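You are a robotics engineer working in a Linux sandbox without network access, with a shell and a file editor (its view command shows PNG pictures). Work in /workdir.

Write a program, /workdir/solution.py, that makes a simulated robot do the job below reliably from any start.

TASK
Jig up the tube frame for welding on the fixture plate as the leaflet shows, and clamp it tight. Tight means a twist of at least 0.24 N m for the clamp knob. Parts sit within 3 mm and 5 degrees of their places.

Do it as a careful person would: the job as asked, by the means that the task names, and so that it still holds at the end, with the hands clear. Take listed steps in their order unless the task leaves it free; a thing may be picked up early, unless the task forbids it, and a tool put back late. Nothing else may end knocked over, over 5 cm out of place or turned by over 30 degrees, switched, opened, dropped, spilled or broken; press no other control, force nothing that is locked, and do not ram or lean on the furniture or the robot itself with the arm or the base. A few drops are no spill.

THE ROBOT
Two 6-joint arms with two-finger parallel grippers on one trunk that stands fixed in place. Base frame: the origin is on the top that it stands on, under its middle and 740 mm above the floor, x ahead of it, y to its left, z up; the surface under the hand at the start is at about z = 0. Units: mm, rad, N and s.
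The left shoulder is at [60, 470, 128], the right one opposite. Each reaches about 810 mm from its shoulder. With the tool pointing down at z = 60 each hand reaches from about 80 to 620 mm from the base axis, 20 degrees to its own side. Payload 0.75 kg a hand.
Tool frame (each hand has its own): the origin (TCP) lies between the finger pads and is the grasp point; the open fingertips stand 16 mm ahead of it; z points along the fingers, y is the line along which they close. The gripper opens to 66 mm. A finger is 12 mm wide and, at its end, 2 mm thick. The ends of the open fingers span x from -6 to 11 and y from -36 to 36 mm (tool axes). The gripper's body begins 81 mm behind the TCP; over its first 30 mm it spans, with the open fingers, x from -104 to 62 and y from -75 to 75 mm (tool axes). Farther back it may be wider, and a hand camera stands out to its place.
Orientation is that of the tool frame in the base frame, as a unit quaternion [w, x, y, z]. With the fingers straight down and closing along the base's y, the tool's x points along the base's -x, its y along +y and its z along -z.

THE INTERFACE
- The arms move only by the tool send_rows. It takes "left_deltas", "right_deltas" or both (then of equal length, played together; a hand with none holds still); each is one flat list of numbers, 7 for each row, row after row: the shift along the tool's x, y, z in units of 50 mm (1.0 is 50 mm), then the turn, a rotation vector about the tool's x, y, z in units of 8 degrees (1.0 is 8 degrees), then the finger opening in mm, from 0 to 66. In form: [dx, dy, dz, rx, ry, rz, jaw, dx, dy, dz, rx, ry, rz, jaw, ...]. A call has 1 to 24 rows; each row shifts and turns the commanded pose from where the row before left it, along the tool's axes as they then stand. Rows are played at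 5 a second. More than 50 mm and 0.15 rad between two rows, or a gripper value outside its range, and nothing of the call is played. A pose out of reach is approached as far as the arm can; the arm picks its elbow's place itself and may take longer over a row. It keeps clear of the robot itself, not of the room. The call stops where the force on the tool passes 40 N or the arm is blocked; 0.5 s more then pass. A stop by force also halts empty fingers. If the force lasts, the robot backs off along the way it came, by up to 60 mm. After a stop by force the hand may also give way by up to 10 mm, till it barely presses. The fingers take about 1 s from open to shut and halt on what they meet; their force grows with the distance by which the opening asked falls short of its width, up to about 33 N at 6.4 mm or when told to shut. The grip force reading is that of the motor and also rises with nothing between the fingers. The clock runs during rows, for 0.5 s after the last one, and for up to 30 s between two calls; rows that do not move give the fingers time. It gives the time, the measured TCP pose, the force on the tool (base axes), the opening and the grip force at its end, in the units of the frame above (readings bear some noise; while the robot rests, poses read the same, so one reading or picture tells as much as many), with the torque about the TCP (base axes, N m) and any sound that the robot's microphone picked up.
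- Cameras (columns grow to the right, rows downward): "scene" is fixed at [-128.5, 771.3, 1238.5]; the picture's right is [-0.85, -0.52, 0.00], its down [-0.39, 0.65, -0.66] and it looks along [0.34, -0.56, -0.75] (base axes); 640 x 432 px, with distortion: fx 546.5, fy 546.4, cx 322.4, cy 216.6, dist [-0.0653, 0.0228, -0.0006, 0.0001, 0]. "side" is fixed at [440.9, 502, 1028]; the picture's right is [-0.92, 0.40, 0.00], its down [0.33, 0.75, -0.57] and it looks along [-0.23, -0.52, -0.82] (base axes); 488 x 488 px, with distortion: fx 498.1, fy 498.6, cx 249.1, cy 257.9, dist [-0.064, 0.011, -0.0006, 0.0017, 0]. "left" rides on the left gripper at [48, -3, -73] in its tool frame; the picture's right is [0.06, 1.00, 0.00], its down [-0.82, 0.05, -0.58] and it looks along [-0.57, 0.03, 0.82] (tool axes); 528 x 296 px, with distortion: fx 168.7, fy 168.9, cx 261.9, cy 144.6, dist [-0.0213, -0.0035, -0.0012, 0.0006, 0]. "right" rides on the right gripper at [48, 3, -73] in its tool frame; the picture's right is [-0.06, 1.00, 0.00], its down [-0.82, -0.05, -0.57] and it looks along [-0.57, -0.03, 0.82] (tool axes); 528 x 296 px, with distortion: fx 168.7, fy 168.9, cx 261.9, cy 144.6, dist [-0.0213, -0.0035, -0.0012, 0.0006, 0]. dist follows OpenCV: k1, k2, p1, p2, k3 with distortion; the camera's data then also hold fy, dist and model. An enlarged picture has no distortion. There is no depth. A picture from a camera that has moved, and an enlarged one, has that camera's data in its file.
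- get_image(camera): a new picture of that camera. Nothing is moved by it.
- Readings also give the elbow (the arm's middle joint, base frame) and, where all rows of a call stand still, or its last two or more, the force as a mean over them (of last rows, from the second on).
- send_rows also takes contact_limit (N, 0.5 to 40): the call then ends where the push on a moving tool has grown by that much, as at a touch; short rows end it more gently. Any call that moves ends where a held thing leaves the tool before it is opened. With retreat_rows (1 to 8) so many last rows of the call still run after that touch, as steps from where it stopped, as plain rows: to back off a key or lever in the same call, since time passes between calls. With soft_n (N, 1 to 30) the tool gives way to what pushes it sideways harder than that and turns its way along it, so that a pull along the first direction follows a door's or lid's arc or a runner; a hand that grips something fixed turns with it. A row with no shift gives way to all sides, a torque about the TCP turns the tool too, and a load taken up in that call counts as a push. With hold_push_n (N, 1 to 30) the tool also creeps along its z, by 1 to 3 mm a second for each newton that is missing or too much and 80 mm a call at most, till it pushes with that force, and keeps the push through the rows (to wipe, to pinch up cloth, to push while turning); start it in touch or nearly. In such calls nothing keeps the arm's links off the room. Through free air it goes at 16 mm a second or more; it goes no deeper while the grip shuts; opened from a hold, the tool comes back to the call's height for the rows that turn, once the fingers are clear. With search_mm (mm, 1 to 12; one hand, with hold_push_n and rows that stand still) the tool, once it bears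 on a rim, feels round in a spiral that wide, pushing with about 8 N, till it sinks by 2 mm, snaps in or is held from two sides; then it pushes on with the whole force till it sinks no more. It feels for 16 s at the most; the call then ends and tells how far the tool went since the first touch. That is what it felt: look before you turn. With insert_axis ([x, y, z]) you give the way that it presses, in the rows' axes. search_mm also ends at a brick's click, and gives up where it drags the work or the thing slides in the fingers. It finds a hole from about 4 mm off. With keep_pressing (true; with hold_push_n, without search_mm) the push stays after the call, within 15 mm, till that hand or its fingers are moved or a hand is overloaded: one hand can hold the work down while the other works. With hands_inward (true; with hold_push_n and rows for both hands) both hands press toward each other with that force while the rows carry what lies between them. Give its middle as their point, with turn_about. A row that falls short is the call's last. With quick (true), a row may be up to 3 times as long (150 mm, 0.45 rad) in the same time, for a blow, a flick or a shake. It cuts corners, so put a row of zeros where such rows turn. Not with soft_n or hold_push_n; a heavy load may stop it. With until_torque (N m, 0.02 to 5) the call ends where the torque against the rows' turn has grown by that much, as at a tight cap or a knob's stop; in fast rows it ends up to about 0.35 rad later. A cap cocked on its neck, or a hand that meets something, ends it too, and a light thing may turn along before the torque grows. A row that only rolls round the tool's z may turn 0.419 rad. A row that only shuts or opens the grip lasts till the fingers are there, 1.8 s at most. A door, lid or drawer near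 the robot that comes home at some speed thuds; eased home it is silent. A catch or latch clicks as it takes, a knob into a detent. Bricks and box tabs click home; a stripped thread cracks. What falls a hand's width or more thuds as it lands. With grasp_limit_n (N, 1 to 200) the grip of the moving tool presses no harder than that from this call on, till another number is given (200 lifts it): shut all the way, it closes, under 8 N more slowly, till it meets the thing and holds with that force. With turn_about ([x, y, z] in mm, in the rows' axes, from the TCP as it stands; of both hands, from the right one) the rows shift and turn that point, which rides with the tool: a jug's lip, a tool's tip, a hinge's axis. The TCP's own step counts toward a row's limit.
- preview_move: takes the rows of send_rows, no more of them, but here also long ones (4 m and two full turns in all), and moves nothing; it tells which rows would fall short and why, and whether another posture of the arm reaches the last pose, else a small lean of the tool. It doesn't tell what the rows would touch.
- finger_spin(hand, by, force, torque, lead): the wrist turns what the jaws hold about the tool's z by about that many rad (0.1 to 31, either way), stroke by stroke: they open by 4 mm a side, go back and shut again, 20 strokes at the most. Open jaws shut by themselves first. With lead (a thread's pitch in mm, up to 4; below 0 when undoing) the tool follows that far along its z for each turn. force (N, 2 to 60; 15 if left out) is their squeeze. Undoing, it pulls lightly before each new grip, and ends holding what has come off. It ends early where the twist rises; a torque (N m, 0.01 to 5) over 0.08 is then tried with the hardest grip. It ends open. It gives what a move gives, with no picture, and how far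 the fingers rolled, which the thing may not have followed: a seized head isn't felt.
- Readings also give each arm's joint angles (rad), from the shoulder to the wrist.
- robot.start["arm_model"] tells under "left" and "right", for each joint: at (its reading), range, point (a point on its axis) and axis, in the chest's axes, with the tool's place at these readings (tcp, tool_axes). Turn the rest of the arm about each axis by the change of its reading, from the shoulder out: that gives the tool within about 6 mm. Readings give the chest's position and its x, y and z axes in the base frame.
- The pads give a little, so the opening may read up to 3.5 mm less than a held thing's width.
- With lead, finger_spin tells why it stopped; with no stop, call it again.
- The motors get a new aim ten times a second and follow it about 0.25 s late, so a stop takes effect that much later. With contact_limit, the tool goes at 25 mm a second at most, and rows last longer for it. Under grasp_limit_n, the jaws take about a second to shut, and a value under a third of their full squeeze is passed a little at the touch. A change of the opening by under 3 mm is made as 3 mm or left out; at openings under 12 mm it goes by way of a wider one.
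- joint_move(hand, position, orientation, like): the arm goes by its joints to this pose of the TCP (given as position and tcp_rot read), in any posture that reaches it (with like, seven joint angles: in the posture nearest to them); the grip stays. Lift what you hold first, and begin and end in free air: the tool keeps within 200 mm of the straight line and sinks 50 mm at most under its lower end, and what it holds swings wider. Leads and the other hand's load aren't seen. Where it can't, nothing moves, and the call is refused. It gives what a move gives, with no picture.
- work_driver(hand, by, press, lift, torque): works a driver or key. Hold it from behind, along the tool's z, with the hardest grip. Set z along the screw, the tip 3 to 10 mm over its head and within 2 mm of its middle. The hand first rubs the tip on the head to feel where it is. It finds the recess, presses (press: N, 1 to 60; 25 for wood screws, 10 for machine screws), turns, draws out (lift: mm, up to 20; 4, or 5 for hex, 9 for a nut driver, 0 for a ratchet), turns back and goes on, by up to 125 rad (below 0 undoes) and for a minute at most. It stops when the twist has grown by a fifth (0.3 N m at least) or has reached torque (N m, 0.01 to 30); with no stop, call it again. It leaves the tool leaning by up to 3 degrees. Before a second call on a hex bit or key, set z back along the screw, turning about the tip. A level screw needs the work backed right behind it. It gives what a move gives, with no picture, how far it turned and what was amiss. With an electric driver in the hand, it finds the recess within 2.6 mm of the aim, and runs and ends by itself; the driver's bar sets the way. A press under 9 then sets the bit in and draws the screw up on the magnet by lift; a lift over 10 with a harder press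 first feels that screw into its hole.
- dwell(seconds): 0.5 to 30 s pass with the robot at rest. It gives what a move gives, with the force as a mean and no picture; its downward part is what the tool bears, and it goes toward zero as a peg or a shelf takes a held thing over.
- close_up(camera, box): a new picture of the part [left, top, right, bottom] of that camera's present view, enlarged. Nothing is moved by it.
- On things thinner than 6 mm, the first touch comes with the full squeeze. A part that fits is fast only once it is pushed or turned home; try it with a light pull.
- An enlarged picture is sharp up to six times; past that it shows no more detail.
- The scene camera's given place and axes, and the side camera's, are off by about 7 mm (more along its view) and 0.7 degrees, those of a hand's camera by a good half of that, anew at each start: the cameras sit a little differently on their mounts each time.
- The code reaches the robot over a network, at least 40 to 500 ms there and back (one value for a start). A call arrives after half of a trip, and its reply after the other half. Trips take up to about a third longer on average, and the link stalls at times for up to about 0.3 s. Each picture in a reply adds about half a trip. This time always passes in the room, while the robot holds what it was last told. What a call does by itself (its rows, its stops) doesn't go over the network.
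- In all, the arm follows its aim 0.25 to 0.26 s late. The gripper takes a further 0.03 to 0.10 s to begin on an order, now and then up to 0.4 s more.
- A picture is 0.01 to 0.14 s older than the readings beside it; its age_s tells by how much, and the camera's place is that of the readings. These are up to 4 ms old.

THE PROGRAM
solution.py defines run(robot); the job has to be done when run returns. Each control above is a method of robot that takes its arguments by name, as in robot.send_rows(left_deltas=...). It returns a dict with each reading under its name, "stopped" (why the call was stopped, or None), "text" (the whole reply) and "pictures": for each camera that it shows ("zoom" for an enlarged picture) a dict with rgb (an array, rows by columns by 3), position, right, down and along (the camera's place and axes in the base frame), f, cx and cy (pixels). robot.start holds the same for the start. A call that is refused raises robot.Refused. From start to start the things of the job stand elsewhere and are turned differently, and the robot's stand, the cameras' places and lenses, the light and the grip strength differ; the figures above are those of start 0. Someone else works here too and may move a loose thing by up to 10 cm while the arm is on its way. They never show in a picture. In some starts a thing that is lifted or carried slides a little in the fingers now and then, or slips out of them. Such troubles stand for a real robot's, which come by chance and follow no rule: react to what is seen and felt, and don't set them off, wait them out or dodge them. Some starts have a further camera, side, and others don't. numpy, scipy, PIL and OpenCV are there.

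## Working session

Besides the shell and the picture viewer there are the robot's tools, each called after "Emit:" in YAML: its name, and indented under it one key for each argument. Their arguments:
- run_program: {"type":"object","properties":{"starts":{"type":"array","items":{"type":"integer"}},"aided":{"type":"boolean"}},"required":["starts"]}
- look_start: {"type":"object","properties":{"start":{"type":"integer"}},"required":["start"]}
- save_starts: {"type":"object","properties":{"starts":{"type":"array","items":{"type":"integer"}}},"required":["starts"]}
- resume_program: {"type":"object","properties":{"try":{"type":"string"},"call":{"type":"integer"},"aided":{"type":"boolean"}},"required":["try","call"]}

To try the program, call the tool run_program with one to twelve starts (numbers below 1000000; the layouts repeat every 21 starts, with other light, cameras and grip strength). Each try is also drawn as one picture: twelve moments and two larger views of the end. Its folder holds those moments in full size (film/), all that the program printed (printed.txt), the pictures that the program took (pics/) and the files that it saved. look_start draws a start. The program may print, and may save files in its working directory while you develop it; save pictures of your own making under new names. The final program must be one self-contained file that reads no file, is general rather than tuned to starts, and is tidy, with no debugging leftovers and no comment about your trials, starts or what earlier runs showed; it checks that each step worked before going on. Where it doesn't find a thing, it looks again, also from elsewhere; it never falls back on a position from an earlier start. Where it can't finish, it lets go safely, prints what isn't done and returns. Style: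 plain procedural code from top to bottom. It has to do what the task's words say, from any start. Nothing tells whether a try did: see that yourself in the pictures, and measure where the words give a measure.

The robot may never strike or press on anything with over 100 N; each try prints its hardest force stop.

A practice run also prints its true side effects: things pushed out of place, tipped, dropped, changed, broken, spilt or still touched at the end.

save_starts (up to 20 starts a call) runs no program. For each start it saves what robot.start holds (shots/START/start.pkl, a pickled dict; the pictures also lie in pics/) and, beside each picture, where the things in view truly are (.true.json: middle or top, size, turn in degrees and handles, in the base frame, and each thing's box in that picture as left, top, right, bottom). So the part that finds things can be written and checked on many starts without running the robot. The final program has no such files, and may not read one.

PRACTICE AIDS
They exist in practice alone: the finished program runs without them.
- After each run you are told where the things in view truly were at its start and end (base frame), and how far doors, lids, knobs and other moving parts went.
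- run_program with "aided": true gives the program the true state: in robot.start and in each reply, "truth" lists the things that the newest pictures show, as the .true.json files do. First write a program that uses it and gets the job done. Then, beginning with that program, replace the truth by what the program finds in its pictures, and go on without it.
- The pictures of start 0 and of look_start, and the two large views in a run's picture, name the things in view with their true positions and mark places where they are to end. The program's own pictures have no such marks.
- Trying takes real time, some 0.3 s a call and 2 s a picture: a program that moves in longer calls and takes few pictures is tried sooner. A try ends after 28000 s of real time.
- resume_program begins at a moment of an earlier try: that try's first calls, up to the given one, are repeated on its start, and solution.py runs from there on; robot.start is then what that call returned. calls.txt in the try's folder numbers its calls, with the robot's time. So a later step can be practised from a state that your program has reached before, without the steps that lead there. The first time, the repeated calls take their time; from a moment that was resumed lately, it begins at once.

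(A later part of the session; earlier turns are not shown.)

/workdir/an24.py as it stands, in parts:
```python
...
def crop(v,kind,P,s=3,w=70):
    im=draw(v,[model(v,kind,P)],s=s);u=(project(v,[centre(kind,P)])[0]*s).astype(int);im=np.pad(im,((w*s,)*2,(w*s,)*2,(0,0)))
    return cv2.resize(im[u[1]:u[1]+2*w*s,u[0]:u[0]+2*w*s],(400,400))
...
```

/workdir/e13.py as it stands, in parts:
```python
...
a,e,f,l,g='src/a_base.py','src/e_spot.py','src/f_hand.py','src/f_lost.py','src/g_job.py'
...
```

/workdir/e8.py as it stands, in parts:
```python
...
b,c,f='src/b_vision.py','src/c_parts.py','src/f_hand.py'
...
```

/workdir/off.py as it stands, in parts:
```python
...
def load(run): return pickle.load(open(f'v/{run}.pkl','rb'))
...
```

Emit:
run_program:
  starts: [51,53,54,55,56,57,58,59,60,61,62,63]
  aided: false

```text
start 51: the program ran to its end; ended at 1037 s after 679 calls; force stops 0; side effects: none; picture: runs/058_start51/film.png
truly, at the start (base frame, mm): round stop middle [421.0, -416.0, 23.0], turned -90.0 degrees; round stop middle [420.0, -473.0, 23.0], turned -90.0 degrees; round stop middle [420.0, -530.0, 23.0], turned -90.0 degrees; round stop middle [476.0, -416.0, 23.0], turned -90.0 degrees; round stop middle [475.0, -473.0, 23.0], turned -90.0 degrees; round stop middle [475.0, -530.0, 23.0], turned -90.0 degrees; fence bar middle [301.0, -415.0, 20.0], turned -90.0 degrees; fence bar middle [300.0, -472.0, 20.0], turned -90.0 degrees; long tube middle [222.0, -13.0, 13.0], turned -4.0 degrees; long tube middle [282.0, 52.0, 13.0], turned 4.0 degrees; short tube middle [241.0, 114.0, 13.0], turned 2.0 degrees; short tube middle [383.0, 141.0, 13.0], turned -1.0 degrees; short tube middle [224.0, 185.0, 13.0], turned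 13.0 degrees; clamp strap middle [465.0, -42.0, 5.0], turned -90.0 degrees; clamp strap middle [474.0, -286.0, 5.0], turned -95.0 degrees; clamp knob middle [255.0, -535.0, 41.0], turned -90.0 degrees
truly, at the end (base frame, mm): round stop middle [400.0, -125.0, 35.0], turned -90.0 degrees; round stop middle [250.0, -175.0, 35.0], turned -90.0 degrees; round stop middle [400.0, -275.0, 35.0], turned -90.0 degrees; round stop middle [200.0, -125.0, 35.0], turned -92.0 degrees; round stop middle [350.0, -225.0, 35.0], turned -94.0 degrees; round stop middle [200.0, -275.0, 35.0], turned -90.0 degrees; fence bar middle [300.0, -75.0, 32.0], turned -90.0 degrees; fence bar middle [300.0, -325.0, 32.0], turned -90.0 degrees; long tube middle [376.0, -199.0, 45.0], turned -90.0 degrees; long tube middle [225.0, -199.0, 45.0], turned 90.0 degrees; short tube middle [301.0, -301.0, 45.0], turned 0.0 degrees; short tube middle [299.0, -199.0, 45.0], turned 0.0 degrees; short tube middle [302.0, -99.0, 45.0], turned 0.0 degrees; clamp strap middle [300.0, -275.0, 62.0], turned 180.0 degrees; clamp strap middle [300.0, -125.0, 62.0], turned 180.0 degrees; clamp knob middle [300.0, -275.0, 60.0], turned -116.0 degrees
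Mishap: the stop slipped out of the fingers.
The frame is jigged up and clamped.

start 53: the program ran to its end; ended at 949 s after 654 calls; force stops 0; side effects: none; picture: runs/058_start53/film.png
truly, at the start (base frame, mm): round stop middle [421.0, -405.0, 23.0], turned -90.0 degrees; round stop middle [421.0, -462.0, 23.0], turned -90.0 degrees; round stop middle [421.0, -519.0, 23.0], turned -90.0 degrees; round stop middle [476.0, -404.0, 23.0], turned -90.0 degrees; round stop middle [476.0, -461.0, 23.0], turned -90.0 degrees; round stop middle [476.0, -518.0, 23.0], turned -90.0 degrees; fence bar middle [301.0, -405.0, 20.0], turned -90.0 degrees; fence bar middle [301.0, -462.0, 20.0], turned -90.0 degrees; long tube middle [283.0, 4.0, 13.0], turned 2.0 degrees; long tube middle [299.0, 56.0, 13.0], turned 3.0 degrees; short tube middle [153.0, 113.0, 13.0], turned -1.0 degrees; short tube middle [323.0, 117.0, 13.0], turned 0.0 degrees; short tube middle [252.0, 207.0, 13.0], turned -1.0 degrees; clamp strap middle [472.0, -31.0, 5.0], turned -84.0 degrees; clamp strap middle [475.0, -230.0, 5.0], turned -90.0 degrees; clamp knob middle [256.0, -525.0, 41.0], turned -90.0 degrees
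truly, at the end (base frame, mm): round stop middle [400.0, -125.0, 35.0], turned -96.0 degrees; round stop middle [250.0, -175.0, 35.0], turned -91.0 degrees; round stop middle [400.0, -275.0, 35.0], turned -91.0 degrees; round stop middle [200.0, -125.0, 35.0], turned -90.0 degrees; round stop middle [350.0, -225.0, 35.0], turned -91.0 degrees; round stop middle [200.0, -275.0, 35.0], turned -90.0 degrees; fence bar middle [300.0, -75.0, 32.0], turned -90.0 degrees; fence bar middle [300.0, -325.0, 32.0], turned -90.0 degrees; long tube middle [376.0, -200.0, 45.0], turned 90.0 degrees; long tube middle [225.0, -199.0, 45.0], turned 90.0 degrees; short tube middle [302.0, -99.0, 45.0], turned 0.0 degrees; short tube middle [299.0, -301.0, 45.0], turned 0.0 degrees; short tube middle [301.0, -200.0, 45.0], turned 0.0 degrees; clamp strap middle [301.0, -125.0, 62.0], turned 0.0 degrees; clamp strap middle [301.0, -275.0, 62.0], turned -180.0 degrees; clamp knob middle [300.0, -275.0, 60.0], turned -124.0 degrees
The frame is jigged up and clamped.

start 54: the program ran to its end; ended at 1017 s after 701 calls; force stops 0; side effects: none; picture: runs/058_start54/film.png
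truly, at the start (base frame, mm): round stop middle [388.0, -394.0, 23.0], turned -88.0 degrees; round stop middle [390.0, -451.0, 23.0], turned -88.0 degrees; round stop middle [391.0, -508.0, 23.0], turned -88.0 degrees; round stop middle [443.0, -392.0, 23.0], turned -88.0 degrees; round stop middle [445.0, -449.0, 23.0], turned -88.0 degrees; round stop middle [446.0, -506.0, 23.0], turned -88.0 degrees; fence bar middle [268.0, -397.0, 20.0], turned -88.0 degrees; fence bar middle [270.0, -454.0, 20.0], turned -88.0 degrees; long tube middle [286.0, -9.0, 13.0], turned 5.0 degrees; long tube middle [297.0, 55.0, 13.0], turned -2.0 degrees; short tube middle [250.0, 104.0, 13.0], turned 4.0 degrees; short tube middle [416.0, 137.0, 13.0], turned -12.0 degrees; short tube middle [317.0, 215.0, 13.0], turned 6.0 degrees; clamp strap middle [474.0, -43.0, 5.0], turned -84.0 degrees; clamp strap middle [466.0, -254.0, 5.0], turned -88.0 degrees; clamp knob middle [227.0, -518.0, 41.0], turned -88.0 degrees
truly, at the end (base frame, mm): round stop middle [400.0, -125.0, 35.0], turned -88.0 degrees; round stop middle [250.0, -175.0, 35.0], turned -89.0 degrees; round stop middle [400.0, -275.0, 35.0], turned -89.0 degrees; round stop middle [200.0, -125.0, 35.0], turned -88.0 degrees; round stop middle [350.0, -225.0, 35.0], turned -90.0 degrees; round stop middle [200.0, -275.0, 35.0], turned -88.0 degrees; fence bar middle [300.0, -325.0, 32.0], turned -90.0 degrees; fence bar middle [300.0, -75.0, 32.0], turned -90.0 degrees; long tube middle [376.0, -199.0, 45.0], turned 90.0 degrees; long tube middle [226.0, -199.0, 45.0], turned -89.0 degrees; short tube middle [301.0, -300.0, 45.0], turned 0.0 degrees; short tube middle [301.0, -200.0, 45.0], turned 0.0 degrees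; short tube middle [302.0, -99.0, 45.0], turned 0.0 degrees; clamp strap middle [300.0, -124.0, 62.0], turned 0.0 degrees; clamp strap middle [300.0, -275.0, 62.0], turned 180.0 degrees; clamp knob middle [300.0, -275.0, 60.0], turned -107.0 degrees
Mishap: something is in the way of the fingers.
The frame is jigged up and clamped.

start 55: the program ran to its end; ended at 1121 s after 714 calls; force stops 0; side effects: none; picture: runs/058_start55/film.png
truly, at the start (base frame, mm): round stop middle [391.0, -400.0, 23.0], turned -81.0 degrees; round stop middle [401.0, -456.0, 23.0], turned -81.0 degrees; round stop middle [410.0, -512.0, 23.0], turned -81.0 degrees; round stop middle [445.0, -391.0, 23.0], turned -81.0 degrees; round stop middle [455.0, -447.0, 23.0], turned -81.0 degrees; round stop middle [464.0, -503.0, 23.0], turned -81.0 degrees; fence bar middle [273.0, -420.0, 20.0], turned -81.0 degrees; fence bar middle [282.0, -476.0, 20.0], turned -81.0 degrees; long tube middle [181.0, -20.0, 13.0], turned 11.0 degrees; long tube middle [293.0, 57.0, 13.0], turned 4.0 degrees; short tube middle [258.0, 112.0, 13.0], turned -4.0 degrees; short tube middle [490.0, 90.0, 13.0], turned -4.0 degrees; short tube middle [328.0, 178.0, 13.0], turned -5.0 degrees; clamp strap middle [467.0, -45.0, 5.0], turned -77.0 degrees; clamp strap middle [479.0, -248.0, 5.0], turned -85.0 degrees; clamp knob middle [248.0, -545.0, 41.0], turned -81.0 degrees
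truly, at the end (base frame, mm): round stop middle [200.0, -125.0, 35.0], turned -80.0 degrees; round stop middle [250.0, -175.0, 35.0], turned -80.0 degrees; round stop middle [200.0, -275.0, 35.0], turned -80.0 degrees; round stop middle [400.0, -124.0, 35.0], turned -80.0 degrees; round stop middle [350.0, -225.0, 35.0], turned -80.0 degrees; round stop middle [401.0, -274.0, 35.0], turned -79.0 degrees; fence bar middle [300.0, -75.0, 32.0], turned -90.0 degrees; fence bar middle [300.0, -325.0, 32.0], turned -90.0 degrees; long tube middle [376.0, -199.0, 45.0], turned 90.0 degrees; long tube middle [225.0, -199.0, 45.0], turned 91.0 degrees; short tube middle [301.0, -301.0, 45.0], turned 0.0 degrees; short tube middle [300.0, -199.0, 45.0], turned 0.0 degrees; short tube middle [301.0, -99.0, 45.0], turned 0.0 degrees; clamp strap middle [301.0, -125.0, 62.0], turned -180.0 degrees; clamp strap middle [300.0, -275.0, 62.0], turned -180.0 degrees; clamp knob middle [300.0, -275.0, 60.0], turned -167.0 degrees
Mishap: the fingers missed the short tube.
The frame is jigged up and clamped.

start 56: the program ran to its end; ended at 1041 s after 706 calls; force stops 0; side effects: none; picture: runs/058_start56/film.png
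truly, at the start (base frame, mm): round stop middle [412.0, -417.0, 23.0], turned -89.0 degrees; round stop middle [413.0, -474.0, 23.0], turned -89.0 degrees; round stop middle [415.0, -531.0, 23.0], turned -89.0 degrees; round stop middle [467.0, -416.0, 23.0], turned -89.0 degrees; round stop middle [468.0, -473.0, 23.0], turned -89.0 degrees; round stop middle [470.0, -530.0, 23.0], turned -89.0 degrees; fence bar middle [292.0, -420.0, 20.0], turned -89.0 degrees; fence bar middle [293.0, -477.0, 20.0], turned -89.0 degrees; long tube middle [224.0, -3.0, 13.0], turned -4.0 degrees; long tube middle [287.0, 53.0, 13.0], turned 2.0 degrees; short tube middle [217.0, 120.0, 13.0], turned -1.0 degrees; short tube middle [402.0, 139.0, 13.0], turned -29.0 degrees; short tube middle [224.0, 195.0, 13.0], turned -6.0 degrees; clamp strap middle [486.0, -59.0, 5.0], turned -80.0 degrees; clamp strap middle [479.0, -259.0, 5.0], turned -101.0 degrees; clamp knob middle [250.0, -541.0, 41.0], turned -89.0 degrees
truly, at the end (base frame, mm): round stop middle [400.0, -125.0, 35.0], turned -89.0 degrees; round stop middle [250.0, -175.0, 35.0], turned -88.0 degrees; round stop middle [400.0, -275.0, 35.0], turned -88.0 degrees; round stop middle [200.0, -125.0, 35.0], turned -89.0 degrees; round stop middle [350.0, -225.0, 35.0], turned -88.0 degrees; round stop middle [200.0, -275.0, 35.0], turned -88.0 degrees; fence bar middle [300.0, -75.0, 32.0], turned -90.0 degrees; fence bar middle [300.0, -325.0, 32.0], turned -90.0 degrees; long tube middle [375.0, -200.0, 45.0], turned -90.0 degrees; long tube middle [225.0, -199.0, 45.0], turned 91.0 degrees; short tube middle [300.0, -301.0, 45.0], turned 0.0 degrees; short tube middle [302.0, -99.0, 45.0], turned 0.0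 degrees; short tube middle [300.0, -201.0, 45.0], turned 0.0 degrees; clamp strap middle [299.0, -125.0, 62.0], turned 0.0 degrees; clamp strap middle [300.0, -274.0, 62.0], turned -180.0 degrees; clamp knob middle [300.0, -275.0, 60.0], turned -109.0 degrees
Mishap: the fingers missed the strap.
The frame is jigged up and clamped.

start 57: the program ran to its end; ended at 1076 s after 703 calls; force stops 0; side effects: none; picture: runs/058_start57/film.png
truly, at the start (base frame, mm): round stop middle [375.0, -418.0, 23.0], turned -94.0 degrees; round stop middle [370.0, -475.0, 23.0], turned -94.0 degrees; round stop middle [366.0, -532.0, 23.0], turned -94.0 degrees; round stop middle [430.0, -423.0, 23.0], turned -94.0 degrees; round stop middle [425.0, -479.0, 23.0], turned -94.0 degrees; round stop middle [421.0, -536.0, 23.0], turned -94.0 degrees; fence bar middle [255.0, -409.0, 20.0], turned -94.0 degrees; fence bar middle [251.0, -466.0, 20.0], turned -94.0 degrees; long tube middle [278.0, -4.0, 13.0], turned 7.0 degrees; long tube middle [280.0, 61.0, 13.0], turned -1.0 degrees; short tube middle [222.0, 121.0, 13.0], turned 1.0 degrees; short tube middle [389.0, 133.0, 13.0], turned 27.0 degrees; short tube middle [169.0, 176.0, 13.0], turned 2.0 degrees; clamp strap middle [475.0, -50.0, 5.0], turned -81.0 degrees; clamp strap middle [495.0, -296.0, 5.0], turned -89.0 degrees; clamp knob middle [201.0, -526.0, 41.0], turned -94.0 degrees
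truly, at the end (base frame, mm): round stop middle [400.0, -125.0, 35.0], turned -95.0 degrees; round stop middle [250.0, -175.0, 35.0], turned -95.0 degrees; round stop middle [350.0, -225.0, 35.0], turned -98.0 degrees; round stop middle [200.0, -125.0, 35.0], turned -92.0 degrees; round stop middle [400.0, -275.0, 35.0], turned -95.0 degrees; round stop middle [200.0, -275.0, 35.0], turned -94.0 degrees; fence bar middle [300.0, -75.0, 32.0], turned -90.0 degrees; fence bar middle [300.0, -325.0, 32.0], turned -90.0 degrees; long tube middle [376.0, -199.0, 45.0], turned 90.0 degrees; long tube middle [225.0, -200.0, 45.0], turned -90.0 degrees; short tube middle [300.0, -299.0, 45.0], turned 0.0 degrees; short tube middle [301.0, -200.0, 45.0], turned 0.0 degrees; short tube middle [302.0, -99.0, 45.0], turned 0.0 degrees; clamp strap middle [300.0, -274.0, 62.0], turned -180.0 degrees; clamp strap middle [300.0, -125.0, 62.0], turned 180.0 degrees; clamp knob middle [300.0, -275.0, 60.0], turned 0.0 degrees
Mishap: a pose is out of the right arm's reach.
The frame is jigged up and clamped.

start 58: the program ran to its end; ended at 1437 s after 718 calls; force stops 0; side effects: none; picture: runs/058_start58/film.png
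truly, at the start (base frame, mm): round stop middle [419.0, -402.0, 23.0], turned -85.0 degrees; round stop middle [424.0, -459.0, 23.0], turned -85.0 degrees; round stop middle [429.0, -516.0, 23.0], turned -85.0 degrees; round stop middle [473.0, -397.0, 23.0], turned -85.0 degrees; round stop middle [479.0, -454.0, 23.0], turned -85.0 degrees; round stop middle [484.0, -511.0, 23.0], turned -85.0 degrees; fence bar middle [299.0, -413.0, 20.0], turned -85.0 degrees; fence bar middle [304.0, -470.0, 20.0], turned -85.0 degrees; long tube middle [213.0, -13.0, 13.0], turned 9.0 degrees; long tube middle [287.0, 51.0, 13.0], turned -1.0 degrees; short tube middle [204.0, 114.0, 13.0], turned -6.0 degrees; short tube middle [421.0, 135.0, 13.0], turned -19.0 degrees; short tube middle [175.0, 174.0, 13.0], turned 2.0 degrees; clamp strap middle [494.0, -39.0, 5.0], turned -86.0 degrees; clamp strap middle [497.0, -243.0, 5.0], turned -93.0 degrees; clamp knob middle [265.0, -537.0, 41.0], turned -85.0 degrees
truly, at the end (base frame, mm): round stop middle [400.0, -125.0, 35.0], turned -84.0 degrees; round stop middle [250.0, -175.0, 35.0], turned -83.0 degrees; round stop middle [401.0, -275.0, 35.0], turned -80.0 degrees; round stop middle [200.0, -125.0, 35.0], turned -83.0 degrees; round stop middle [350.0, -225.0, 35.0], turned -84.0 degrees; round stop middle [200.0, -275.0, 35.0], turned -83.0 degrees; fence bar middle [300.0, -75.0, 32.0], turned -90.0 degrees; fence bar middle [300.0, -325.0, 32.0], turned -90.0 degrees; long tube middle [376.0, -199.0, 45.0], turned 90.0 degrees; long tube middle [224.0, -199.0, 45.0], turned -90.0 degrees; short tube middle [300.0, -300.0, 45.0], turned 0.0 degrees; short tube middle [301.0, -199.0, 45.0], turned 0.0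 degrees; short tube middle [300.0, -99.0, 45.0], turned 0.0 degrees; clamp strap middle [300.0, -275.0, 62.0], turned 0.0 degrees; clamp strap middle [300.0, -125.0, 62.0], turned -180.0 degrees; clamp knob middle [300.0, -275.0, 60.0], turned -143.0 degrees
Mishap: the fingers missed the short tube.
The frame is jigged up and clamped.

start 59: the program ran to its end; ended at 1199 s after 688 calls; force stops 0; side effects: none; picture: runs/058_start59/film.png
truly, at the start (base frame, mm): round stop middle [397.0, -403.0, 23.0], turned -88.0 degrees; round stop middle [399.0, -460.0, 23.0], turned -88.0 degrees; round stop middle [401.0, -517.0, 23.0], turned -88.0 degrees; round stop middle [452.0, -401.0, 23.0], turned -88.0 degrees; round stop middle [454.0, -458.0, 23.0], turned -88.0 degrees; round stop middle [456.0, -515.0, 23.0], turned -88.0 degrees; fence bar middle [277.0, -407.0, 20.0], turned -88.0 degrees; fence bar middle [279.0, -464.0, 20.0], turned -88.0 degrees; long tube middle [304.0, -11.0, 13.0], turned -2.0 degrees; long tube middle [275.0, 54.0, 13.0], turned -2.0 degrees; short tube middle [213.0, 113.0, 13.0], turned 3.0 degrees; short tube middle [496.0, 77.0, 13.0], turned -13.0 degrees; short tube middle [342.0, 210.0, 13.0], turned -22.0 degrees; clamp strap middle [458.0, -49.0, 5.0], turned -90.0 degrees; clamp strap middle [481.0, -273.0, 5.0], turned -85.0 degrees; clamp knob middle [237.0, -529.0, 41.0], turned -88.0 degrees
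truly, at the end (base frame, mm): round stop middle [400.0, -125.0, 35.0], turned -86.0 degrees; round stop middle [250.0, -175.0, 35.0], turned -86.0 degrees; round stop middle [400.0, -275.0, 35.0], turned -86.0 degrees; round stop middle [200.0, -125.0, 35.0], turned -86.0 degrees; round stop middle [350.0, -225.0, 35.0], turned -87.0 degrees; round stop middle [200.0, -275.0, 35.0], turned -86.0 degrees; fence bar middle [300.0, -75.0, 32.0], turned -90.0 degrees; fence bar middle [300.0, -325.0, 32.0], turned -90.0 degrees; long tube middle [376.0, -201.0, 45.0], turned -90.0 degrees; long tube middle [225.0, -199.0, 45.0], turned -89.0 degrees; short tube middle [301.0, -200.0, 45.0], turned 0.0 degrees; short tube middle [301.0, -301.0, 45.0], turned 0.0 degrees; short tube middle [302.0, -99.0, 45.0], turned 0.0 degrees; clamp strap middle [300.0, -125.0, 62.0], turned -180.0 degrees; clamp strap middle [301.0, -275.0, 62.0], turned 180.0 degrees; clamp knob middle [300.0, -275.0, 60.0], turned -112.0 degrees
The frame is jigged up and clamped.

start 60: the program ran to its end; ended at 3480 s after 1557 calls; force stops 0; side effects: none; picture: runs/058_start60/film.png
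truly, at the start (base frame, mm): round stop middle [419.0, -427.0, 23.0], turned -92.0 degrees; round stop middle [417.0, -484.0, 23.0], turned -92.0 degrees; round stop middle [415.0, -541.0, 23.0], turned -92.0 degrees; round stop middle [474.0, -429.0, 23.0], turned -92.0 degrees; round stop middle [472.0, -486.0, 23.0], turned -92.0 degrees; round stop middle [470.0, -543.0, 23.0], turned -92.0 degrees; fence bar middle [299.0, -423.0, 20.0], turned -92.0 degrees; fence bar middle [297.0, -480.0, 20.0], turned -92.0 degrees; long tube middle [250.0, -1.0, 13.0], turned 1.0 degrees; long tube middle [313.0, 48.0, 13.0], turned 2.0 degrees; short tube middle [155.0, 109.0, 13.0], turned 6.0 degrees; short tube middle [401.0, 135.0, 13.0], turned -1.0 degrees; short tube middle [210.0, 200.0, 13.0], turned 12.0 degrees; clamp strap middle [454.0, -37.0, 5.0], turned -89.0 degrees; clamp strap middle [480.0, -251.0, 5.0], turned -98.0 degrees; clamp knob middle [250.0, -541.0, 41.0], turned -92.0 degrees
truly, at the end (base frame, mm): round stop middle [400.0, -125.0, 35.0], turned -93.0 degrees; round stop middle [250.0, -175.0, 35.0], turned -146.0 degrees; round stop middle [400.0, -275.0, 35.0], turned -92.0 degrees; round stop middle [200.0, -125.0, 35.0], turned -95.0 degrees; round stop middle [350.0, -225.0, 35.0], turned -94.0 degrees; round stop middle [200.0, -275.0, 35.0], turned -92.0 degrees; fence bar middle [300.0, -75.0, 32.0], turned -90.0 degrees; fence bar middle [300.0, -325.0, 32.0], turned -90.0 degrees; long tube middle [376.0, -199.0, 45.0], turned 90.0 degrees; long tube middle [225.0, -199.0, 45.0], turned 90.0 degrees; short tube middle [301.0, -199.0, 45.0], turned 0.0 degrees; short tube middle [301.0, -301.0, 45.0], turned 0.0 degrees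; short tube middle [210.0, 200.0, 13.0], turned 12.0 degrees; clamp strap middle [454.0, -37.0, 5.0], turned -89.0 degrees; clamp strap middle [480.0, -251.0, 5.0], turned -98.0 degrees; clamp knob middle [249.0, -541.0, 41.0], turned -92.0 degrees
Mishap: the stop slipped out of the fingers.
Mishap: the short tube is not where it was.
Mishap: there is no way to take the short tube.
Mishap: there is no way to take the short tube.
Mishap: there is no way to take the short tube.
Mishap: there is no way to take the short tube.
Mishap: there is no way to take the short tube.
Mishap: there is no way to take the short tube.
Mishap: there is no way to take the short tube.
Mishap: there is no way to take the short tube.
Mishap: no short tube was found.
Mishap: something is in the way of the fingers.
Not done: place a short tube, place a strap, place a strap, place a knob, place a knob.

start 61: the program ran to its end; ended at 939 s after 657 calls; force stops 0; side effects: none; picture: runs/058_start61/film.png
truly, at the start (base frame, mm): round stop middle [377.0, -400.0, 23.0], turned -87.0 degrees; round stop middle [379.0, -457.0, 23.0], turned -87.0 degrees; round stop middle [382.0, -514.0, 23.0], turned -87.0 degrees; round stop middle [432.0, -398.0, 23.0], turned -87.0 degrees; round stop middle [434.0, -455.0, 23.0], turned -87.0 degrees; round stop middle [437.0, -512.0, 23.0], turned -87.0 degrees; fence bar middle [257.0, -406.0, 20.0], turned -87.0 degrees; fence bar middle [260.0, -463.0, 20.0], turned -87.0 degrees; long tube middle [295.0, -5.0, 13.0], turned 0.0 degrees; long tube middle [270.0, 49.0, 13.0], turned 6.0 degrees; short tube middle [232.0, 111.0, 13.0], turned -8.0 degrees; short tube middle [454.0, 138.0, 13.0], turned 27.0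 degrees; short tube middle [342.0, 213.0, 13.0], turned 4.0 degrees; clamp strap middle [456.0, -24.0, 5.0], turned -87.0 degrees; clamp strap middle [474.0, -214.0, 5.0], turned -90.0 degrees; clamp knob middle [217.0, -528.0, 41.0], turned -87.0 degrees
truly, at the end (base frame, mm): round stop middle [200.0, -125.0, 35.0], turned -89.0 degrees; round stop middle [250.0, -175.0, 35.0], turned -88.0 degrees; round stop middle [200.0, -275.0, 35.0], turned -88.0 degrees; round stop middle [400.0, -125.0, 35.0], turned -88.0 degrees; round stop middle [350.0, -225.0, 35.0], turned -89.0 degrees; round stop middle [400.0, -275.0, 35.0], turned -88.0 degrees; fence bar middle [300.0, -75.0, 32.0], turned -90.0 degrees; fence bar middle [300.0, -325.0, 32.0], turned -90.0 degrees; long tube middle [376.0, -199.0, 45.0], turned 90.0 degrees; long tube middle [225.0, -199.0, 45.0], turned 90.0 degrees; short tube middle [300.0, -301.0, 45.0], turned 0.0 degrees; short tube middle [301.0, -99.0, 45.0], turned 0.0 degrees; short tube middle [299.0, -199.0, 45.0], turned 0.0 degrees; clamp strap middle [299.0, -276.0, 62.0], turned 0.0 degrees; clamp strap middle [300.0, -125.0, 62.0], turned 180.0 degrees; clamp knob middle [300.0, -275.0, 60.0], turned -77.0 degrees
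The frame is jigged up and clamped.

start 62: the program ran to its end; ended at 1145 s after 721 calls; force stops 0; side effects: none; picture: runs/058_start62/film.png
truly, at the start (base frame, mm): round stop middle [404.0, -407.0, 23.0], turned -93.0 degrees; round stop middle [401.0, -464.0, 23.0], turned -93.0 degrees; round stop middle [398.0, -521.0, 23.0], turned -93.0 degrees; round stop middle [459.0, -410.0, 23.0], turned -93.0 degrees; round stop middle [456.0, -467.0, 23.0], turned -93.0 degrees; round stop middle [452.0, -524.0, 23.0], turned -93.0 degrees; fence bar middle [284.0, -401.0, 20.0], turned -93.0 degrees; fence bar middle [281.0, -457.0, 20.0], turned -93.0 degrees; long tube middle [316.0, 5.0, 13.0], turned 0.0 degrees; long tube middle [281.0, 61.0, 13.0], turned 0.0 degrees; short tube middle [245.0, 112.0, 13.0], turned 2.0 degrees; short tube middle [464.0, 123.0, 13.0], turned -15.0 degrees; short tube middle [234.0, 172.0, 13.0], turned 3.0 degrees; clamp strap middle [475.0, -20.0, 5.0], turned -90.0 degrees; clamp strap middle [464.0, -247.0, 5.0], turned -86.0 degrees; clamp knob middle [232.0, -518.0, 41.0], turned -93.0 degrees
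truly, at the end (base frame, mm): round stop middle [400.0, -125.0, 35.0], turned -95.0 degrees; round stop middle [250.0, -175.0, 35.0], turned -95.0 degrees; round stop middle [400.0, -275.0, 35.0], turned -95.0 degrees; round stop middle [200.0, -125.0, 35.0], turned -94.0 degrees; round stop middle [350.0, -225.0, 35.0], turned -100.0 degrees; round stop middle [200.0, -275.0, 35.0], turned -94.0 degrees; fence bar middle [300.0, -75.0, 32.0], turned -90.0 degrees; fence bar middle [300.0, -325.0, 32.0], turned -90.0 degrees; long tube middle [376.0, -199.0, 45.0], turned 90.0 degrees; long tube middle [225.0, -199.0, 45.0], turned 90.0 degrees; short tube middle [301.0, -300.0, 45.0], turned 0.0 degrees; short tube middle [300.0, -200.0, 45.0], turned 0.0 degrees; short tube middle [302.0, -100.0, 45.0], turned 0.0 degrees; clamp strap middle [300.0, -125.0, 62.0], turned 0.0 degrees; clamp strap middle [300.0, -276.0, 62.0], turned -180.0 degrees; clamp knob middle [300.0, -275.0, 60.0], turned -126.0 degrees
Mishap: the fingers missed the short tube.
The frame is jigged up and clamped.

start 63: the program ran to its end; ended at 1170 s after 719 calls; force stops 0; side effects: none; picture: runs/058_start63/film.png
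truly, at the start (base frame, mm): round stop middle [419.0, -424.0, 23.0], turned -91.0 degrees; round stop middle [418.0, -481.0, 23.0], turned -91.0 degrees; round stop middle [416.0, -538.0, 23.0], turned -91.0 degrees; round stop middle [474.0, -426.0, 23.0], turned -91.0 degrees; round stop middle [473.0, -482.0, 23.0], turned -91.0 degrees; round stop middle [471.0, -539.0, 23.0], turned -91.0 degrees; fence bar middle [299.0, -421.0, 20.0], turned -91.0 degrees; fence bar middle [298.0, -478.0, 20.0], turned -91.0 degrees; long tube middle [295.0, -5.0, 13.0], turned 0.0 degrees; long tube middle [223.0, 57.0, 13.0], turned -2.0 degrees; short tube middle [238.0, 118.0, 13.0], turned -3.0 degrees; short tube middle [391.0, 150.0, 13.0], turned 33.0 degrees; short tube middle [166.0, 172.0, 13.0], turned 6.0 degrees; clamp strap middle [453.0, -17.0, 5.0], turned -79.0 degrees; clamp strap middle [466.0, -264.0, 5.0], turned -99.0 degrees; clamp knob middle [251.0, -540.0, 41.0], turned -91.0 degrees
truly, at the end (base frame, mm): round stop middle [400.0, -125.0, 35.0], turned -93.0 degrees; round stop middle [250.0, -175.0, 35.0], turned -91.0 degrees; round stop middle [400.0, -275.0, 35.0], turned -95.0 degrees; round stop middle [200.0, -125.0, 35.0], turned -91.0 degrees; round stop middle [350.0, -225.0, 35.0], turned -91.0 degrees; round stop middle [200.0, -275.0, 35.0], turned -90.0 degrees; fence bar middle [300.0, -75.0, 32.0], turned -90.0 degrees; fence bar middle [300.0, -325.0, 32.0], turned -90.0 degrees; long tube middle [376.0, -199.0, 45.0], turned -90.0 degrees; long tube middle [225.0, -200.0, 45.0], turned -90.0 degrees; short tube middle [302.0, -300.0, 45.0], turned 0.0 degrees; short tube middle [299.0, -201.0, 45.0], turned 0.0 degrees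; short tube middle [302.0, -99.0, 45.0], turned 0.0 degrees; clamp strap middle [301.0, -125.0, 62.0], turned 0.0 degrees; clamp strap middle [300.0, -275.0, 62.0], turned 180.0 degrees; clamp knob middle [300.0, -275.0, 60.0], turned -123.0 degrees
Mishap: the short tube slipped out of the fingers.
Mishap: the short tube is not where it was.
The frame is jigged up and clamped.
```

```bash
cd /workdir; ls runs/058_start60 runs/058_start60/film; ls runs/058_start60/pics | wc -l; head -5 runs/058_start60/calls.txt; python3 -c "
from PIL import Image
print(Image.open('runs/058_start60/film.png').size)"
```

```text
runs/058_start60:
calls.txt
film
film.png
pics
printed.txt
solution.py

runs/058_start60/film:
00_0s.png
01_89s.png
02_149s.png
03_335s.png
04_520s.png
05_885s.png
06_1090s.png
07_1510s.png
08_1868s.png
09_2558s.png
10_2995s.png
11_3480s.png
1196
1 0.9 s joint_move
2 1.9 s joint_move
3 7.5 s send_rows
4 9.7 s send_rows
5 12.2 s send_rows
(1280, 1000)
```

View /workdir/runs/058_start60/film.png

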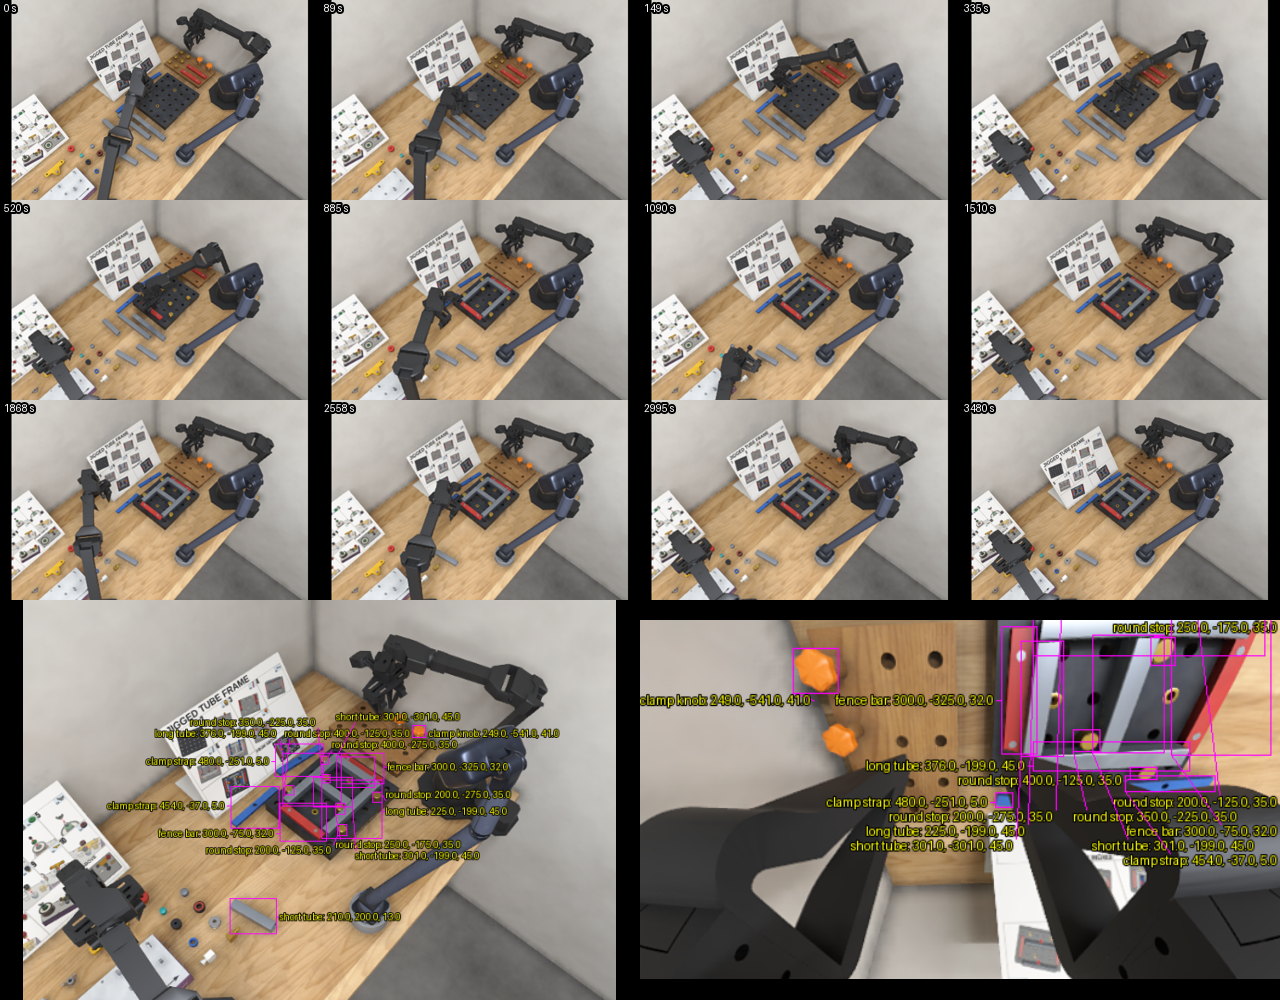

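```bash
cd /workdir && ls runs/058_start60/pics | head -8; cat runs/058_start60/pics/$(ls runs/058_start60/pics | grep json | sed -n 200p); echo; python3 - <<'EOF'
import glob,json,os,re
calls=[l.split() for l in open('runs/058_start60/calls.txt')]
pc=[c for c in calls if c[3] in('get_image','close_up')]
fs=sorted(glob.glob('runs/058_start60/pics/*.json'),key=lambda f:int(os.path.basename(f).split('_')[0]))
print(len(pc),len(fs),fs[:6],fs[-2:])
EOF
cat tile.py
```

```text
000_left.json
000_left.png
000_right.json
000_right.png
000_scene.json
000_scene.png
000_side.json
000_side.png
{"position": [429.7, -342.6, 228.1], "right": [-0.2204, 0.9747, 0.0366], "down": [0.6543, 0.12, 0.7467], "along": [0.7234, 0.1886, -0.6642], "f": 326.9, "cx": 397.9, "cy": 298.7, "age_s": 0.033}
594 598 ['runs/058_start60/pics/000_left.json', 'runs/058_start60/pics/000_scene.json', 'runs/058_start60/pics/000_side.json', 'runs/058_start60/pics/000_right.json', 'runs/058_start60/pics/007_right.json', 'runs/058_start60/pics/010_zoom.json'] ['runs/058_start60/pics/1621_right.json', 'runs/058_start60/pics/1622_zoom.json']
import sys
from PIL import Image, ImageDraw
def tile(files,out,cols=3,scale=1.0,label=True):
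    ims=[Image.open(f).convert('RGB') for f in files]
    if scale!=1: ims=[i.resize((int(i.width*scale),int(i.height*scale)),Image.LANCZOS) for i in ims]
    w=max(i.width for i in ims);h=max(i.height for i in ims)
    rows=(len(ims)+cols-1)//cols
    W=Image.new('RGB',(w*min(cols,len(ims)),h*rows))
    d=ImageDraw.Draw(W)
    for k,i in enumerate(ims):
        W.paste(i,((k%cols)*w,(k//cols)*h))
        if label: d.text(((k%cols)*w+3,(k//cols)*h+3),files[k].split('/')[-1],fill=(255,255,0))
    W.save(out)
if __name__=='__main__':
    tile(sys.argv[4:],sys.argv[1],int(sys.argv[2]),float(sys.argv[3]))
```

```bash
cd /workdir && python3 - <<'EOF'
from PIL import Image
a=[Image.open('runs/058_start60/film/'+n).convert('RGB') for n in ('00_0s.png','10_2995s.png','11_3480s.png')]
print(a[0].size)
w,h=a[0].size
S=Image.new('RGB',(3*420,h*420//int(w*0.6)))
for i,im in enumerate(a): 
    c=im.crop((int(w*.2),0,int(w*.8),h)); S.paste(c.resize((420,h*420//c.size[0])),(420*i,0))
S.save('v/a.png')
EOF
```

```text
(640, 400)
```

View /workdir/v/a.png

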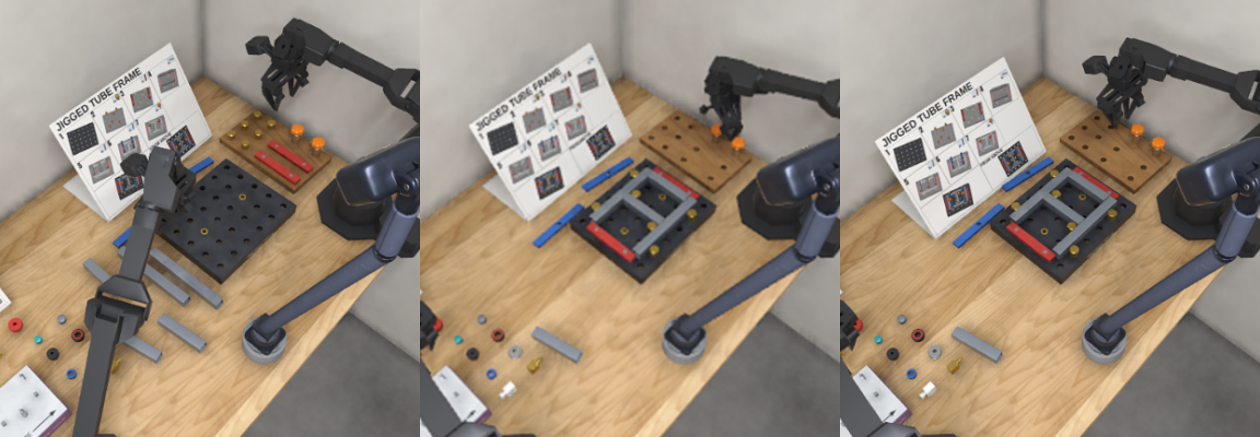

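```bash
cd /workdir && cat > pl.py <<'EOF'
import glob,json,os,sys,numpy as np
def listing(run):
    calls=[l.split() for l in open('runs/%s/calls.txt'%run)]
    pc=[c for c in calls if c[3] in('get_image','close_up')]
    fs=sorted([f for f in glob.glob('runs/%s/pics/*.json'%run) if not os.path.basename(f).startswith('000')],key=lambda f:int(os.path.basename(f).split('_')[0]))
    return [(int(c[0]),float(c[1]),f[:-5]+'.png',json.load(open(f))) for c,f in zip(pc,fs)]
if __name__=='__main__':
    last=None
    for n,t,f,j in listing(sys.argv[1]):
        if float(sys.argv[2])<=t<=float(sys.argv[3]):
            p=np.round(j['position']).astype(int)
            if last is None or np.abs(p-last).max()>0: print('\n',n,int(t),p,end=' ')
            print(os.path.basename(f)[:-4],end=' ');last=p
EOF
python3 pl.py 058_start60 690 1900
```

```text
 385 704 [298  78 275] 430_left 
 387 707 [299 128 271] 432_left 
 389 712 [216 126 275] 434_left 
 391 718 [395 129 275] 437_left 
 393 724 [298 184 272] 439_left 
 395 726 [296 233 273] 441_left 
 397 729 [298 284 274] 443_left 
 400 739 [328 137 170] 446_left 
 401 740 [328 136 170] 447_zoom 
 407 748 [338 136 102] 453_zoom 
 417 769 [174   3 170] 464_right 465_zoom 
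 424 778 [187   3 105] 471_zoom 
 428 786 [ 249 -294  188] 475_zoom 476_zoom 
 441 806 [ 227 -298  204] 489_zoom 
 442 806 [ 227 -298  205] 490_zoom 
 445 811 [ 293 -152  273] 493_right 
 447 815 [ 293 -302  269] 495_right 
 449 820 [ 419 -171  273] 497_right 
 451 825 [ 127 -198  272] 499_right 
 453 831 [282 -58 272] 501_right 
 456 840 [ 324 -429  271] 505_right 
 460 853 [298  75 277] 509_left 
 462 856 [300 129 270] 511_left 
 465 865 [ 324 -528  268] 514_right 
 468 873 [217 126 276] 517_left 
 470 878 [398 127 276] 519_left 
 472 885 [299 184 272] 522_left 
 474 888 [299 233 273] 524_left 
 476 891 [298 285 272] 526_left 
 479 898 [ 302 -203  273] 529_right 
 481 903 [ 299 -200  272] 531_right 
 483 907 [ 242 -158  222] 533_zoom 
 485 909 [180 -74 230] 535_zoom 
 487 912 [ 196 -254  226] 537_zoom 
 489 916 [231 -98 228] 539_zoom 
 491 919 [175  -5 230] 541_zoom 
 493 921 [ 169 -182  228] 543_zoom 
 495 932 [ 304 -100  230] 546_zoom 
 497 935 [ 158 -183  225] 548_zoom 
 499 937 [232 -17 226] 550_zoom 
 501 943 [ 326 -118  223] 552_zoom 
 503 945 [202 -21 240] 554_zoom 
 505 948 [ 174 -155  224] 556_zoom 
 507 954 [ 292 -151  270] 558_right 
 509 959 [ 334 -142  221] 560_zoom 
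 511 962 [234 -52 223] 562_zoom 
 513 964 [ 201 -185  226] 564_zoom 
 515 969 [ 340 -193  229] 566_zoom 
 517 972 [ 219 -116  226] 568_zoom 
 519 974 [ 212 -258  228] 570_zoom 
 521 981 [ 294 -301  272] 572_right 
 523 984 [ 259 -223  227] 575_zoom 
 525 986 [ 318 -348  228] 577_zoom 
 527 989 [ 163 -274  231] 579_zoom 
 529 995 [ 232 -200  229] 581_zoom 
 531 997 [ 172 -110  228] 583_zoom 
 533 999 [ 153 -195  226] 585_zoom 
 540 1017 [ 183 -154  175] 592_right 593_zoom 
 548 1027 [190 -79 272] 600_right 
 550 1030 [238 -91 226] 602_zoom 
 552 1032 [170   0 230] 604_zoom 
 554 1035 [ 170 -180  224] 606_zoom 
 557 1045 [238 121 231] 610_zoom 
 560 1052 [200 237 230] 613_zoom 
 562 1055 [130  34 230] 615_zoom 
 564 1062 [199 247 234] 617_zoom 
 566 1064 [312 133 229] 619_zoom 
 568 1067 [307 214 230] 621_zoom 
 571 1081 [184 -81 271] 624_right 
 574 1090 [203 262 232] 627_zoom 
 576 1093 [300 126 229] 630_zoom 
 578 1095 [307 212 229] 632_zoom 
 582 1108 [285 -60 270] 636_right 
 584 1112 [ 295 -148  266] 638_right 
 586 1116 [ 127 -200  273] 640_right 
 590 1129 [298  76 272] 644_left 
 594 1143 [217 124 276] 648_left 
 596 1147 [299 129 273] 651_left 
 599 1156 [ 295 -299  270] 654_right 
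 601 1159 [ 240 -239  236] 656_zoom 
 603 1161 [ 146 -204  235] 658_zoom 
 605 1164 [ 255 -342  236] 660_zoom 
 607 1168 [ 246 -210  256] 662_zoom 
 609 1171 [ 194 -121  258] 664_zoom 
 611 1173 [ 199 -299  258] 666_zoom 
 614 1188 [295 186 274] 669_left 
 616 1194 [396 128 275] 671_left 
 621 1208 [ 434 -101  247] 677_zoom 
 623 1212 [ 425 -242  242] 679_zoom 
 625 1216 [ 511 -215  246] 681_zoom 
 627 1222 [ 418 -169  272] 683_right 
 629 1226 [ 429 -355  227] 685_zoom 
 631 1228 [ 469 -487  227] 687_zoom 
 633 1231 [ 502 -310  228] 689_zoom 
 635 1235 [ 453 -222  241] 691_zoom 
 637 1237 [ 439 -361  243] 693_zoom 
 639 1239 [ 495 -295  244] 695_zoom 
 642 1248 [298 233 272] 698_left 
 645 1259 [315 -82 254] 701_zoom 
 647 1261 [187 -34 253] 703_zoom 
 649 1264 [ 213 -171  256] 705_zoom 
 651 1269 [ 350 -100  257] 707_zoom 
 653 1272 [244 -17 252] 709_zoom 
 655 1274 [ 226 -154  258] 712_zoom 
 658 1283 [585 385 237] 715_zoom 
 660 1286 [495 260 223] 717_zoom 
 662 1288 [488 339 229] 719_zoom 
 664 1293 [460 445 230] 721_zoom 
 666 1296 [484 304 230] 723_zoom 
 668 1299 [530 476 228] 725_zoom 
 670 1304 [300 282 274] 727_left 
 673 1312 [ 324 -428  270] 730_right 
 675 1315 [ 290 -239  227] 732_zoom 
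 677 1318 [ 278 -373  228] 734_zoom 
 679 1321 [ 190 -229  228] 736_zoom 
 681 1325 [ 235 -190  227] 738_zoom 
 683 1328 [ 164 -108  229] 740_zoom 
 685 1330 [ 191 -285  227] 742_zoom 
 687 1341 [ 307 -230  236] 745_zoom 
 689 1344 [ 259 -355  237] 747_zoom 
 691 1347 [ 208 -192  236] 749_zoom 
 693 1351 [ 234 -198  226] 751_zoom 
 695 1353 [204 -98 227] 753_zoom 
 697 1356 [ 178 -278  226] 755_zoom 
 703 1405 [ 191 -112  275] 761_right 
 705 1408 [232 -98 228] 763_zoom 
 707 1410 [179  -8 229] 765_zoom 
 709 1413 [ 171 -183  227] 768_zoom 
 715 1460 [ 190 -112  270] 774_right 
 717 1463 [ 232 -100  227] 776_zoom 
 719 1465 [180  -6 227] 778_zoom 
 721 1467 [ 168 -185  228] 780_zoom 
 727 1515 [ 189 -113  272] 787_right 
 729 1518 [232 -99 228] 789_zoom 
 731 1520 [180  -6 227] 791_zoom 
 733 1523 [ 165 -186  226] 793_zoom 
 736 1532 [241 119 230] 796_zoom 
 739 1539 [197 240 230] 799_zoom 
 741 1543 [130  33 230] 801_zoom 
 743 1549 [201 248 233] 803_zoom 
 745 1552 [300 119 229] 805_zoom 
 747 1554 [302 204 230] 807_zoom 
 750 1565 [ 184 -114  270] 810_right 
 752 1569 [ 128 -201  274] 812_right 
 754 1574 [ 294 -150  272] 814_right 
 756 1578 [285 -60 271] 816_right 
 760 1591 [187 257 235] 821_zoom 
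 762 1594 [310 146 231] 823_zoom 
 764 1596 [297 229 229] 825_zoom 
 767 1609 [299  75 273] 828_left 
 771 1623 [ 292 -300  271] 832_right 
 774 1631 [216 126 276] 835_left 
 777 1641 [205 257 235] 838_zoom 
 779 1644 [300 119 229] 840_zoom 
 781 1646 [306 207 230] 842_zoom 
 784 1656 [299 129 273] 845_left 
 787 1663 [ 420 -170  274] 848_right 
 789 1667 [ 424 -300  225] 850_zoom 
 791 1669 [ 446 -436  226] 852_zoom 
 793 1673 [ 500 -264  227] 854_zoom 
 796 1685 [298 185 273] 858_left 
 798 1688 [187 224 228] 860_zoom 
 800 1690 [229 150 230] 862_zoom 
 802 1694 [127  20 231] 864_zoom 
 807 1713 [106 106 174] 869_left 870_zoom 
 815 1722 [119 104 108] 877_zoom 
 825 1743 [173   0 166] 887_right 888_zoom 
 832 1752 [185   3  99] 894_zoom 
 836 1759 [ 248 -200  181] 898_zoom 899_zoom 
 848 1778 [ 227 -200  191] 911_zoom 912_zoom 
 851 1780 [ 227 -199  196] 914_zoom 915_zoom 
 854 1783 [ 230 -296  199] 917_zoom 
 855 1783 [ 230 -296  198] 918_zoom 
 857 1788 [ 218 -326  211] 920_zoom 921_zoom 
 861 1795 [381 -81 209] 924_zoom 
 862 1796 [381 -80 209] 925_zoom 
 866 1804 [ 294 -151  270] 929_right 
 868 1809 [284 -61 272] 931_right 
 873 1825 [299  76 274] 936_left 
 877 1837 [ 419 -170  271] 940_right 
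 879 1843 [ 292 -300  270] 942_right 
 881 1848 [ 128 -202  273] 944_right 
 884 1857 [296 129 273] 947_left 
 886 1862 [217 125 273] 949_left 
 888 1868 [395 129 277] 952_left 
 890 1874 [298 183 271] 954_left 
 893 1883 [ 324 -430  269] 957_right 
 896 1892 [297 234 274] 960_left 
 898 1895 [298 285 273] 962_left 
```

```bash
cd /workdir && p=runs/058_start60/pics; python3 tile.py v/a.png 3 0.8 $p/432_left.png $p/434_left.png $p/439_left.png $p/441_left.png $p/600_right.png $p/602_zoom.png $p/610_zoom.png $p/613_zoom.png $p/617_zoom.png; sed -n 1,75p src/b_vision.py
```

```text
# ---------------------------------------------------------------- pictures

def camera_pose(picture):
    axes = np.array([picture["right"], picture["down"], picture["along"]]).T
    return pose(squared_up(axes), picture["position"])


def view_of(picture):
    """A picture in linear light, in which blur does not shift an edge, with its camera's data."""
    return SimpleNamespace(
        image=(picture["rgb"].astype(np.float32) / 255) ** 2.2, pose=camera_pose(picture),
        focal=np.array([picture["f"], picture.get("fy", picture["f"])]),
        middle=np.array([picture["cx"], picture["cy"]]) - 0.5,
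        lens=np.array(picture.get("dist", np.zeros(5)), float), fingers=[])


def look(arm, box=None):
    """A view from the hand's camera, or an enlarged part of it, with the camera's true pose."""
    if box is None:
        view = view_of(arm.robot.get_image(camera=arm.name)["pictures"][arm.name])
    else:
        view = view_of(arm.robot.close_up(camera=arm.name, box=[int(edge) for edge in box])["pictures"]["zoom"])
    view.angles, view.gap = arm.angles, arm.gap
    view.read = inverse(chain(arm, arm.angles)[0]) @ view.pose
    return locate_view(arm, view)


def look_at(arm, points, margin=6):
    """An enlarged view that holds these points of the base frame, as far as the camera sees them."""
    lens = SimpleNamespace(**vars(arm.lens))
    lens.pose = where(arm) @ arm.mount @ nudge(arm.calibration[MOUNT])
    size = np.array(lens.image.shape[1::-1])
    pixels = np.clip(project(lens, points), 0, size)
    half = size * np.clip(((np.ptp(pixels, axis=0) + 2 * margin) / size).max(), 1 / 6, 0.95) / 2
    middle = np.clip((pixels.min(0) + pixels.max(0)) / 2, half, size - half)
    return look(arm, np.r_[middle - half, middle + half].round())


def locate_view(arm, view):
    view.white = np.median(arm.greys, axis=0) if len(arm.greys) else np.zeros(3)
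    view.mount = arm.mount @ nudge(arm.calibration[MOUNT])
    view.pose = arm.trim @ true_tool(arm, view.angles) @ view.read @ nudge(arm.calibration[MOUNT])
    view.fingers = [(inverse(view.mount) @ turn(z=side) @ shift(y=view.gap / 2), solid)
                    for side in (0, 180) for solid in FINGER]
    return view


def to_pixels(view, local):
    depth = np.maximum(local[..., 2], 1.0)
    x, y = local[..., 0] / depth, local[..., 1] / depth
    k1, k2, p1, p2, k3 = view.lens
    square = np.minimum(x * x + y * y, 4.5)
    gain = 1 + square * (k1 + square * (k2 + square * k3))
    bent = np.stack([x * gain + 2 * p1 * x * y + p2 * (square + 2 * x * x),
                     y * gain + p1 * (square + 2 * y * y) + 2 * p2 * x * y], -1)
    return bent * view.focal + view.middle


def project(view, points):
    return to_pixels(view, carry(inverse(view.pose), points))


def in_frame(view, pixels, margin):
    height, width = view.image.shape[:2]
    return ((pixels >= margin) & (pixels <= np.array([width, height]) - 1 - margin)).all(-1)


def sample(image, pixels):
    pixels = pixels.astype(np.float32)
    return cv2.remap(image, pixels[..., 0], pixels[..., 1], cv2.INTER_LINEAR, borderMode=cv2.BORDER_REPLICATE)


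# ---------------------------------------------------------------- shapes
```

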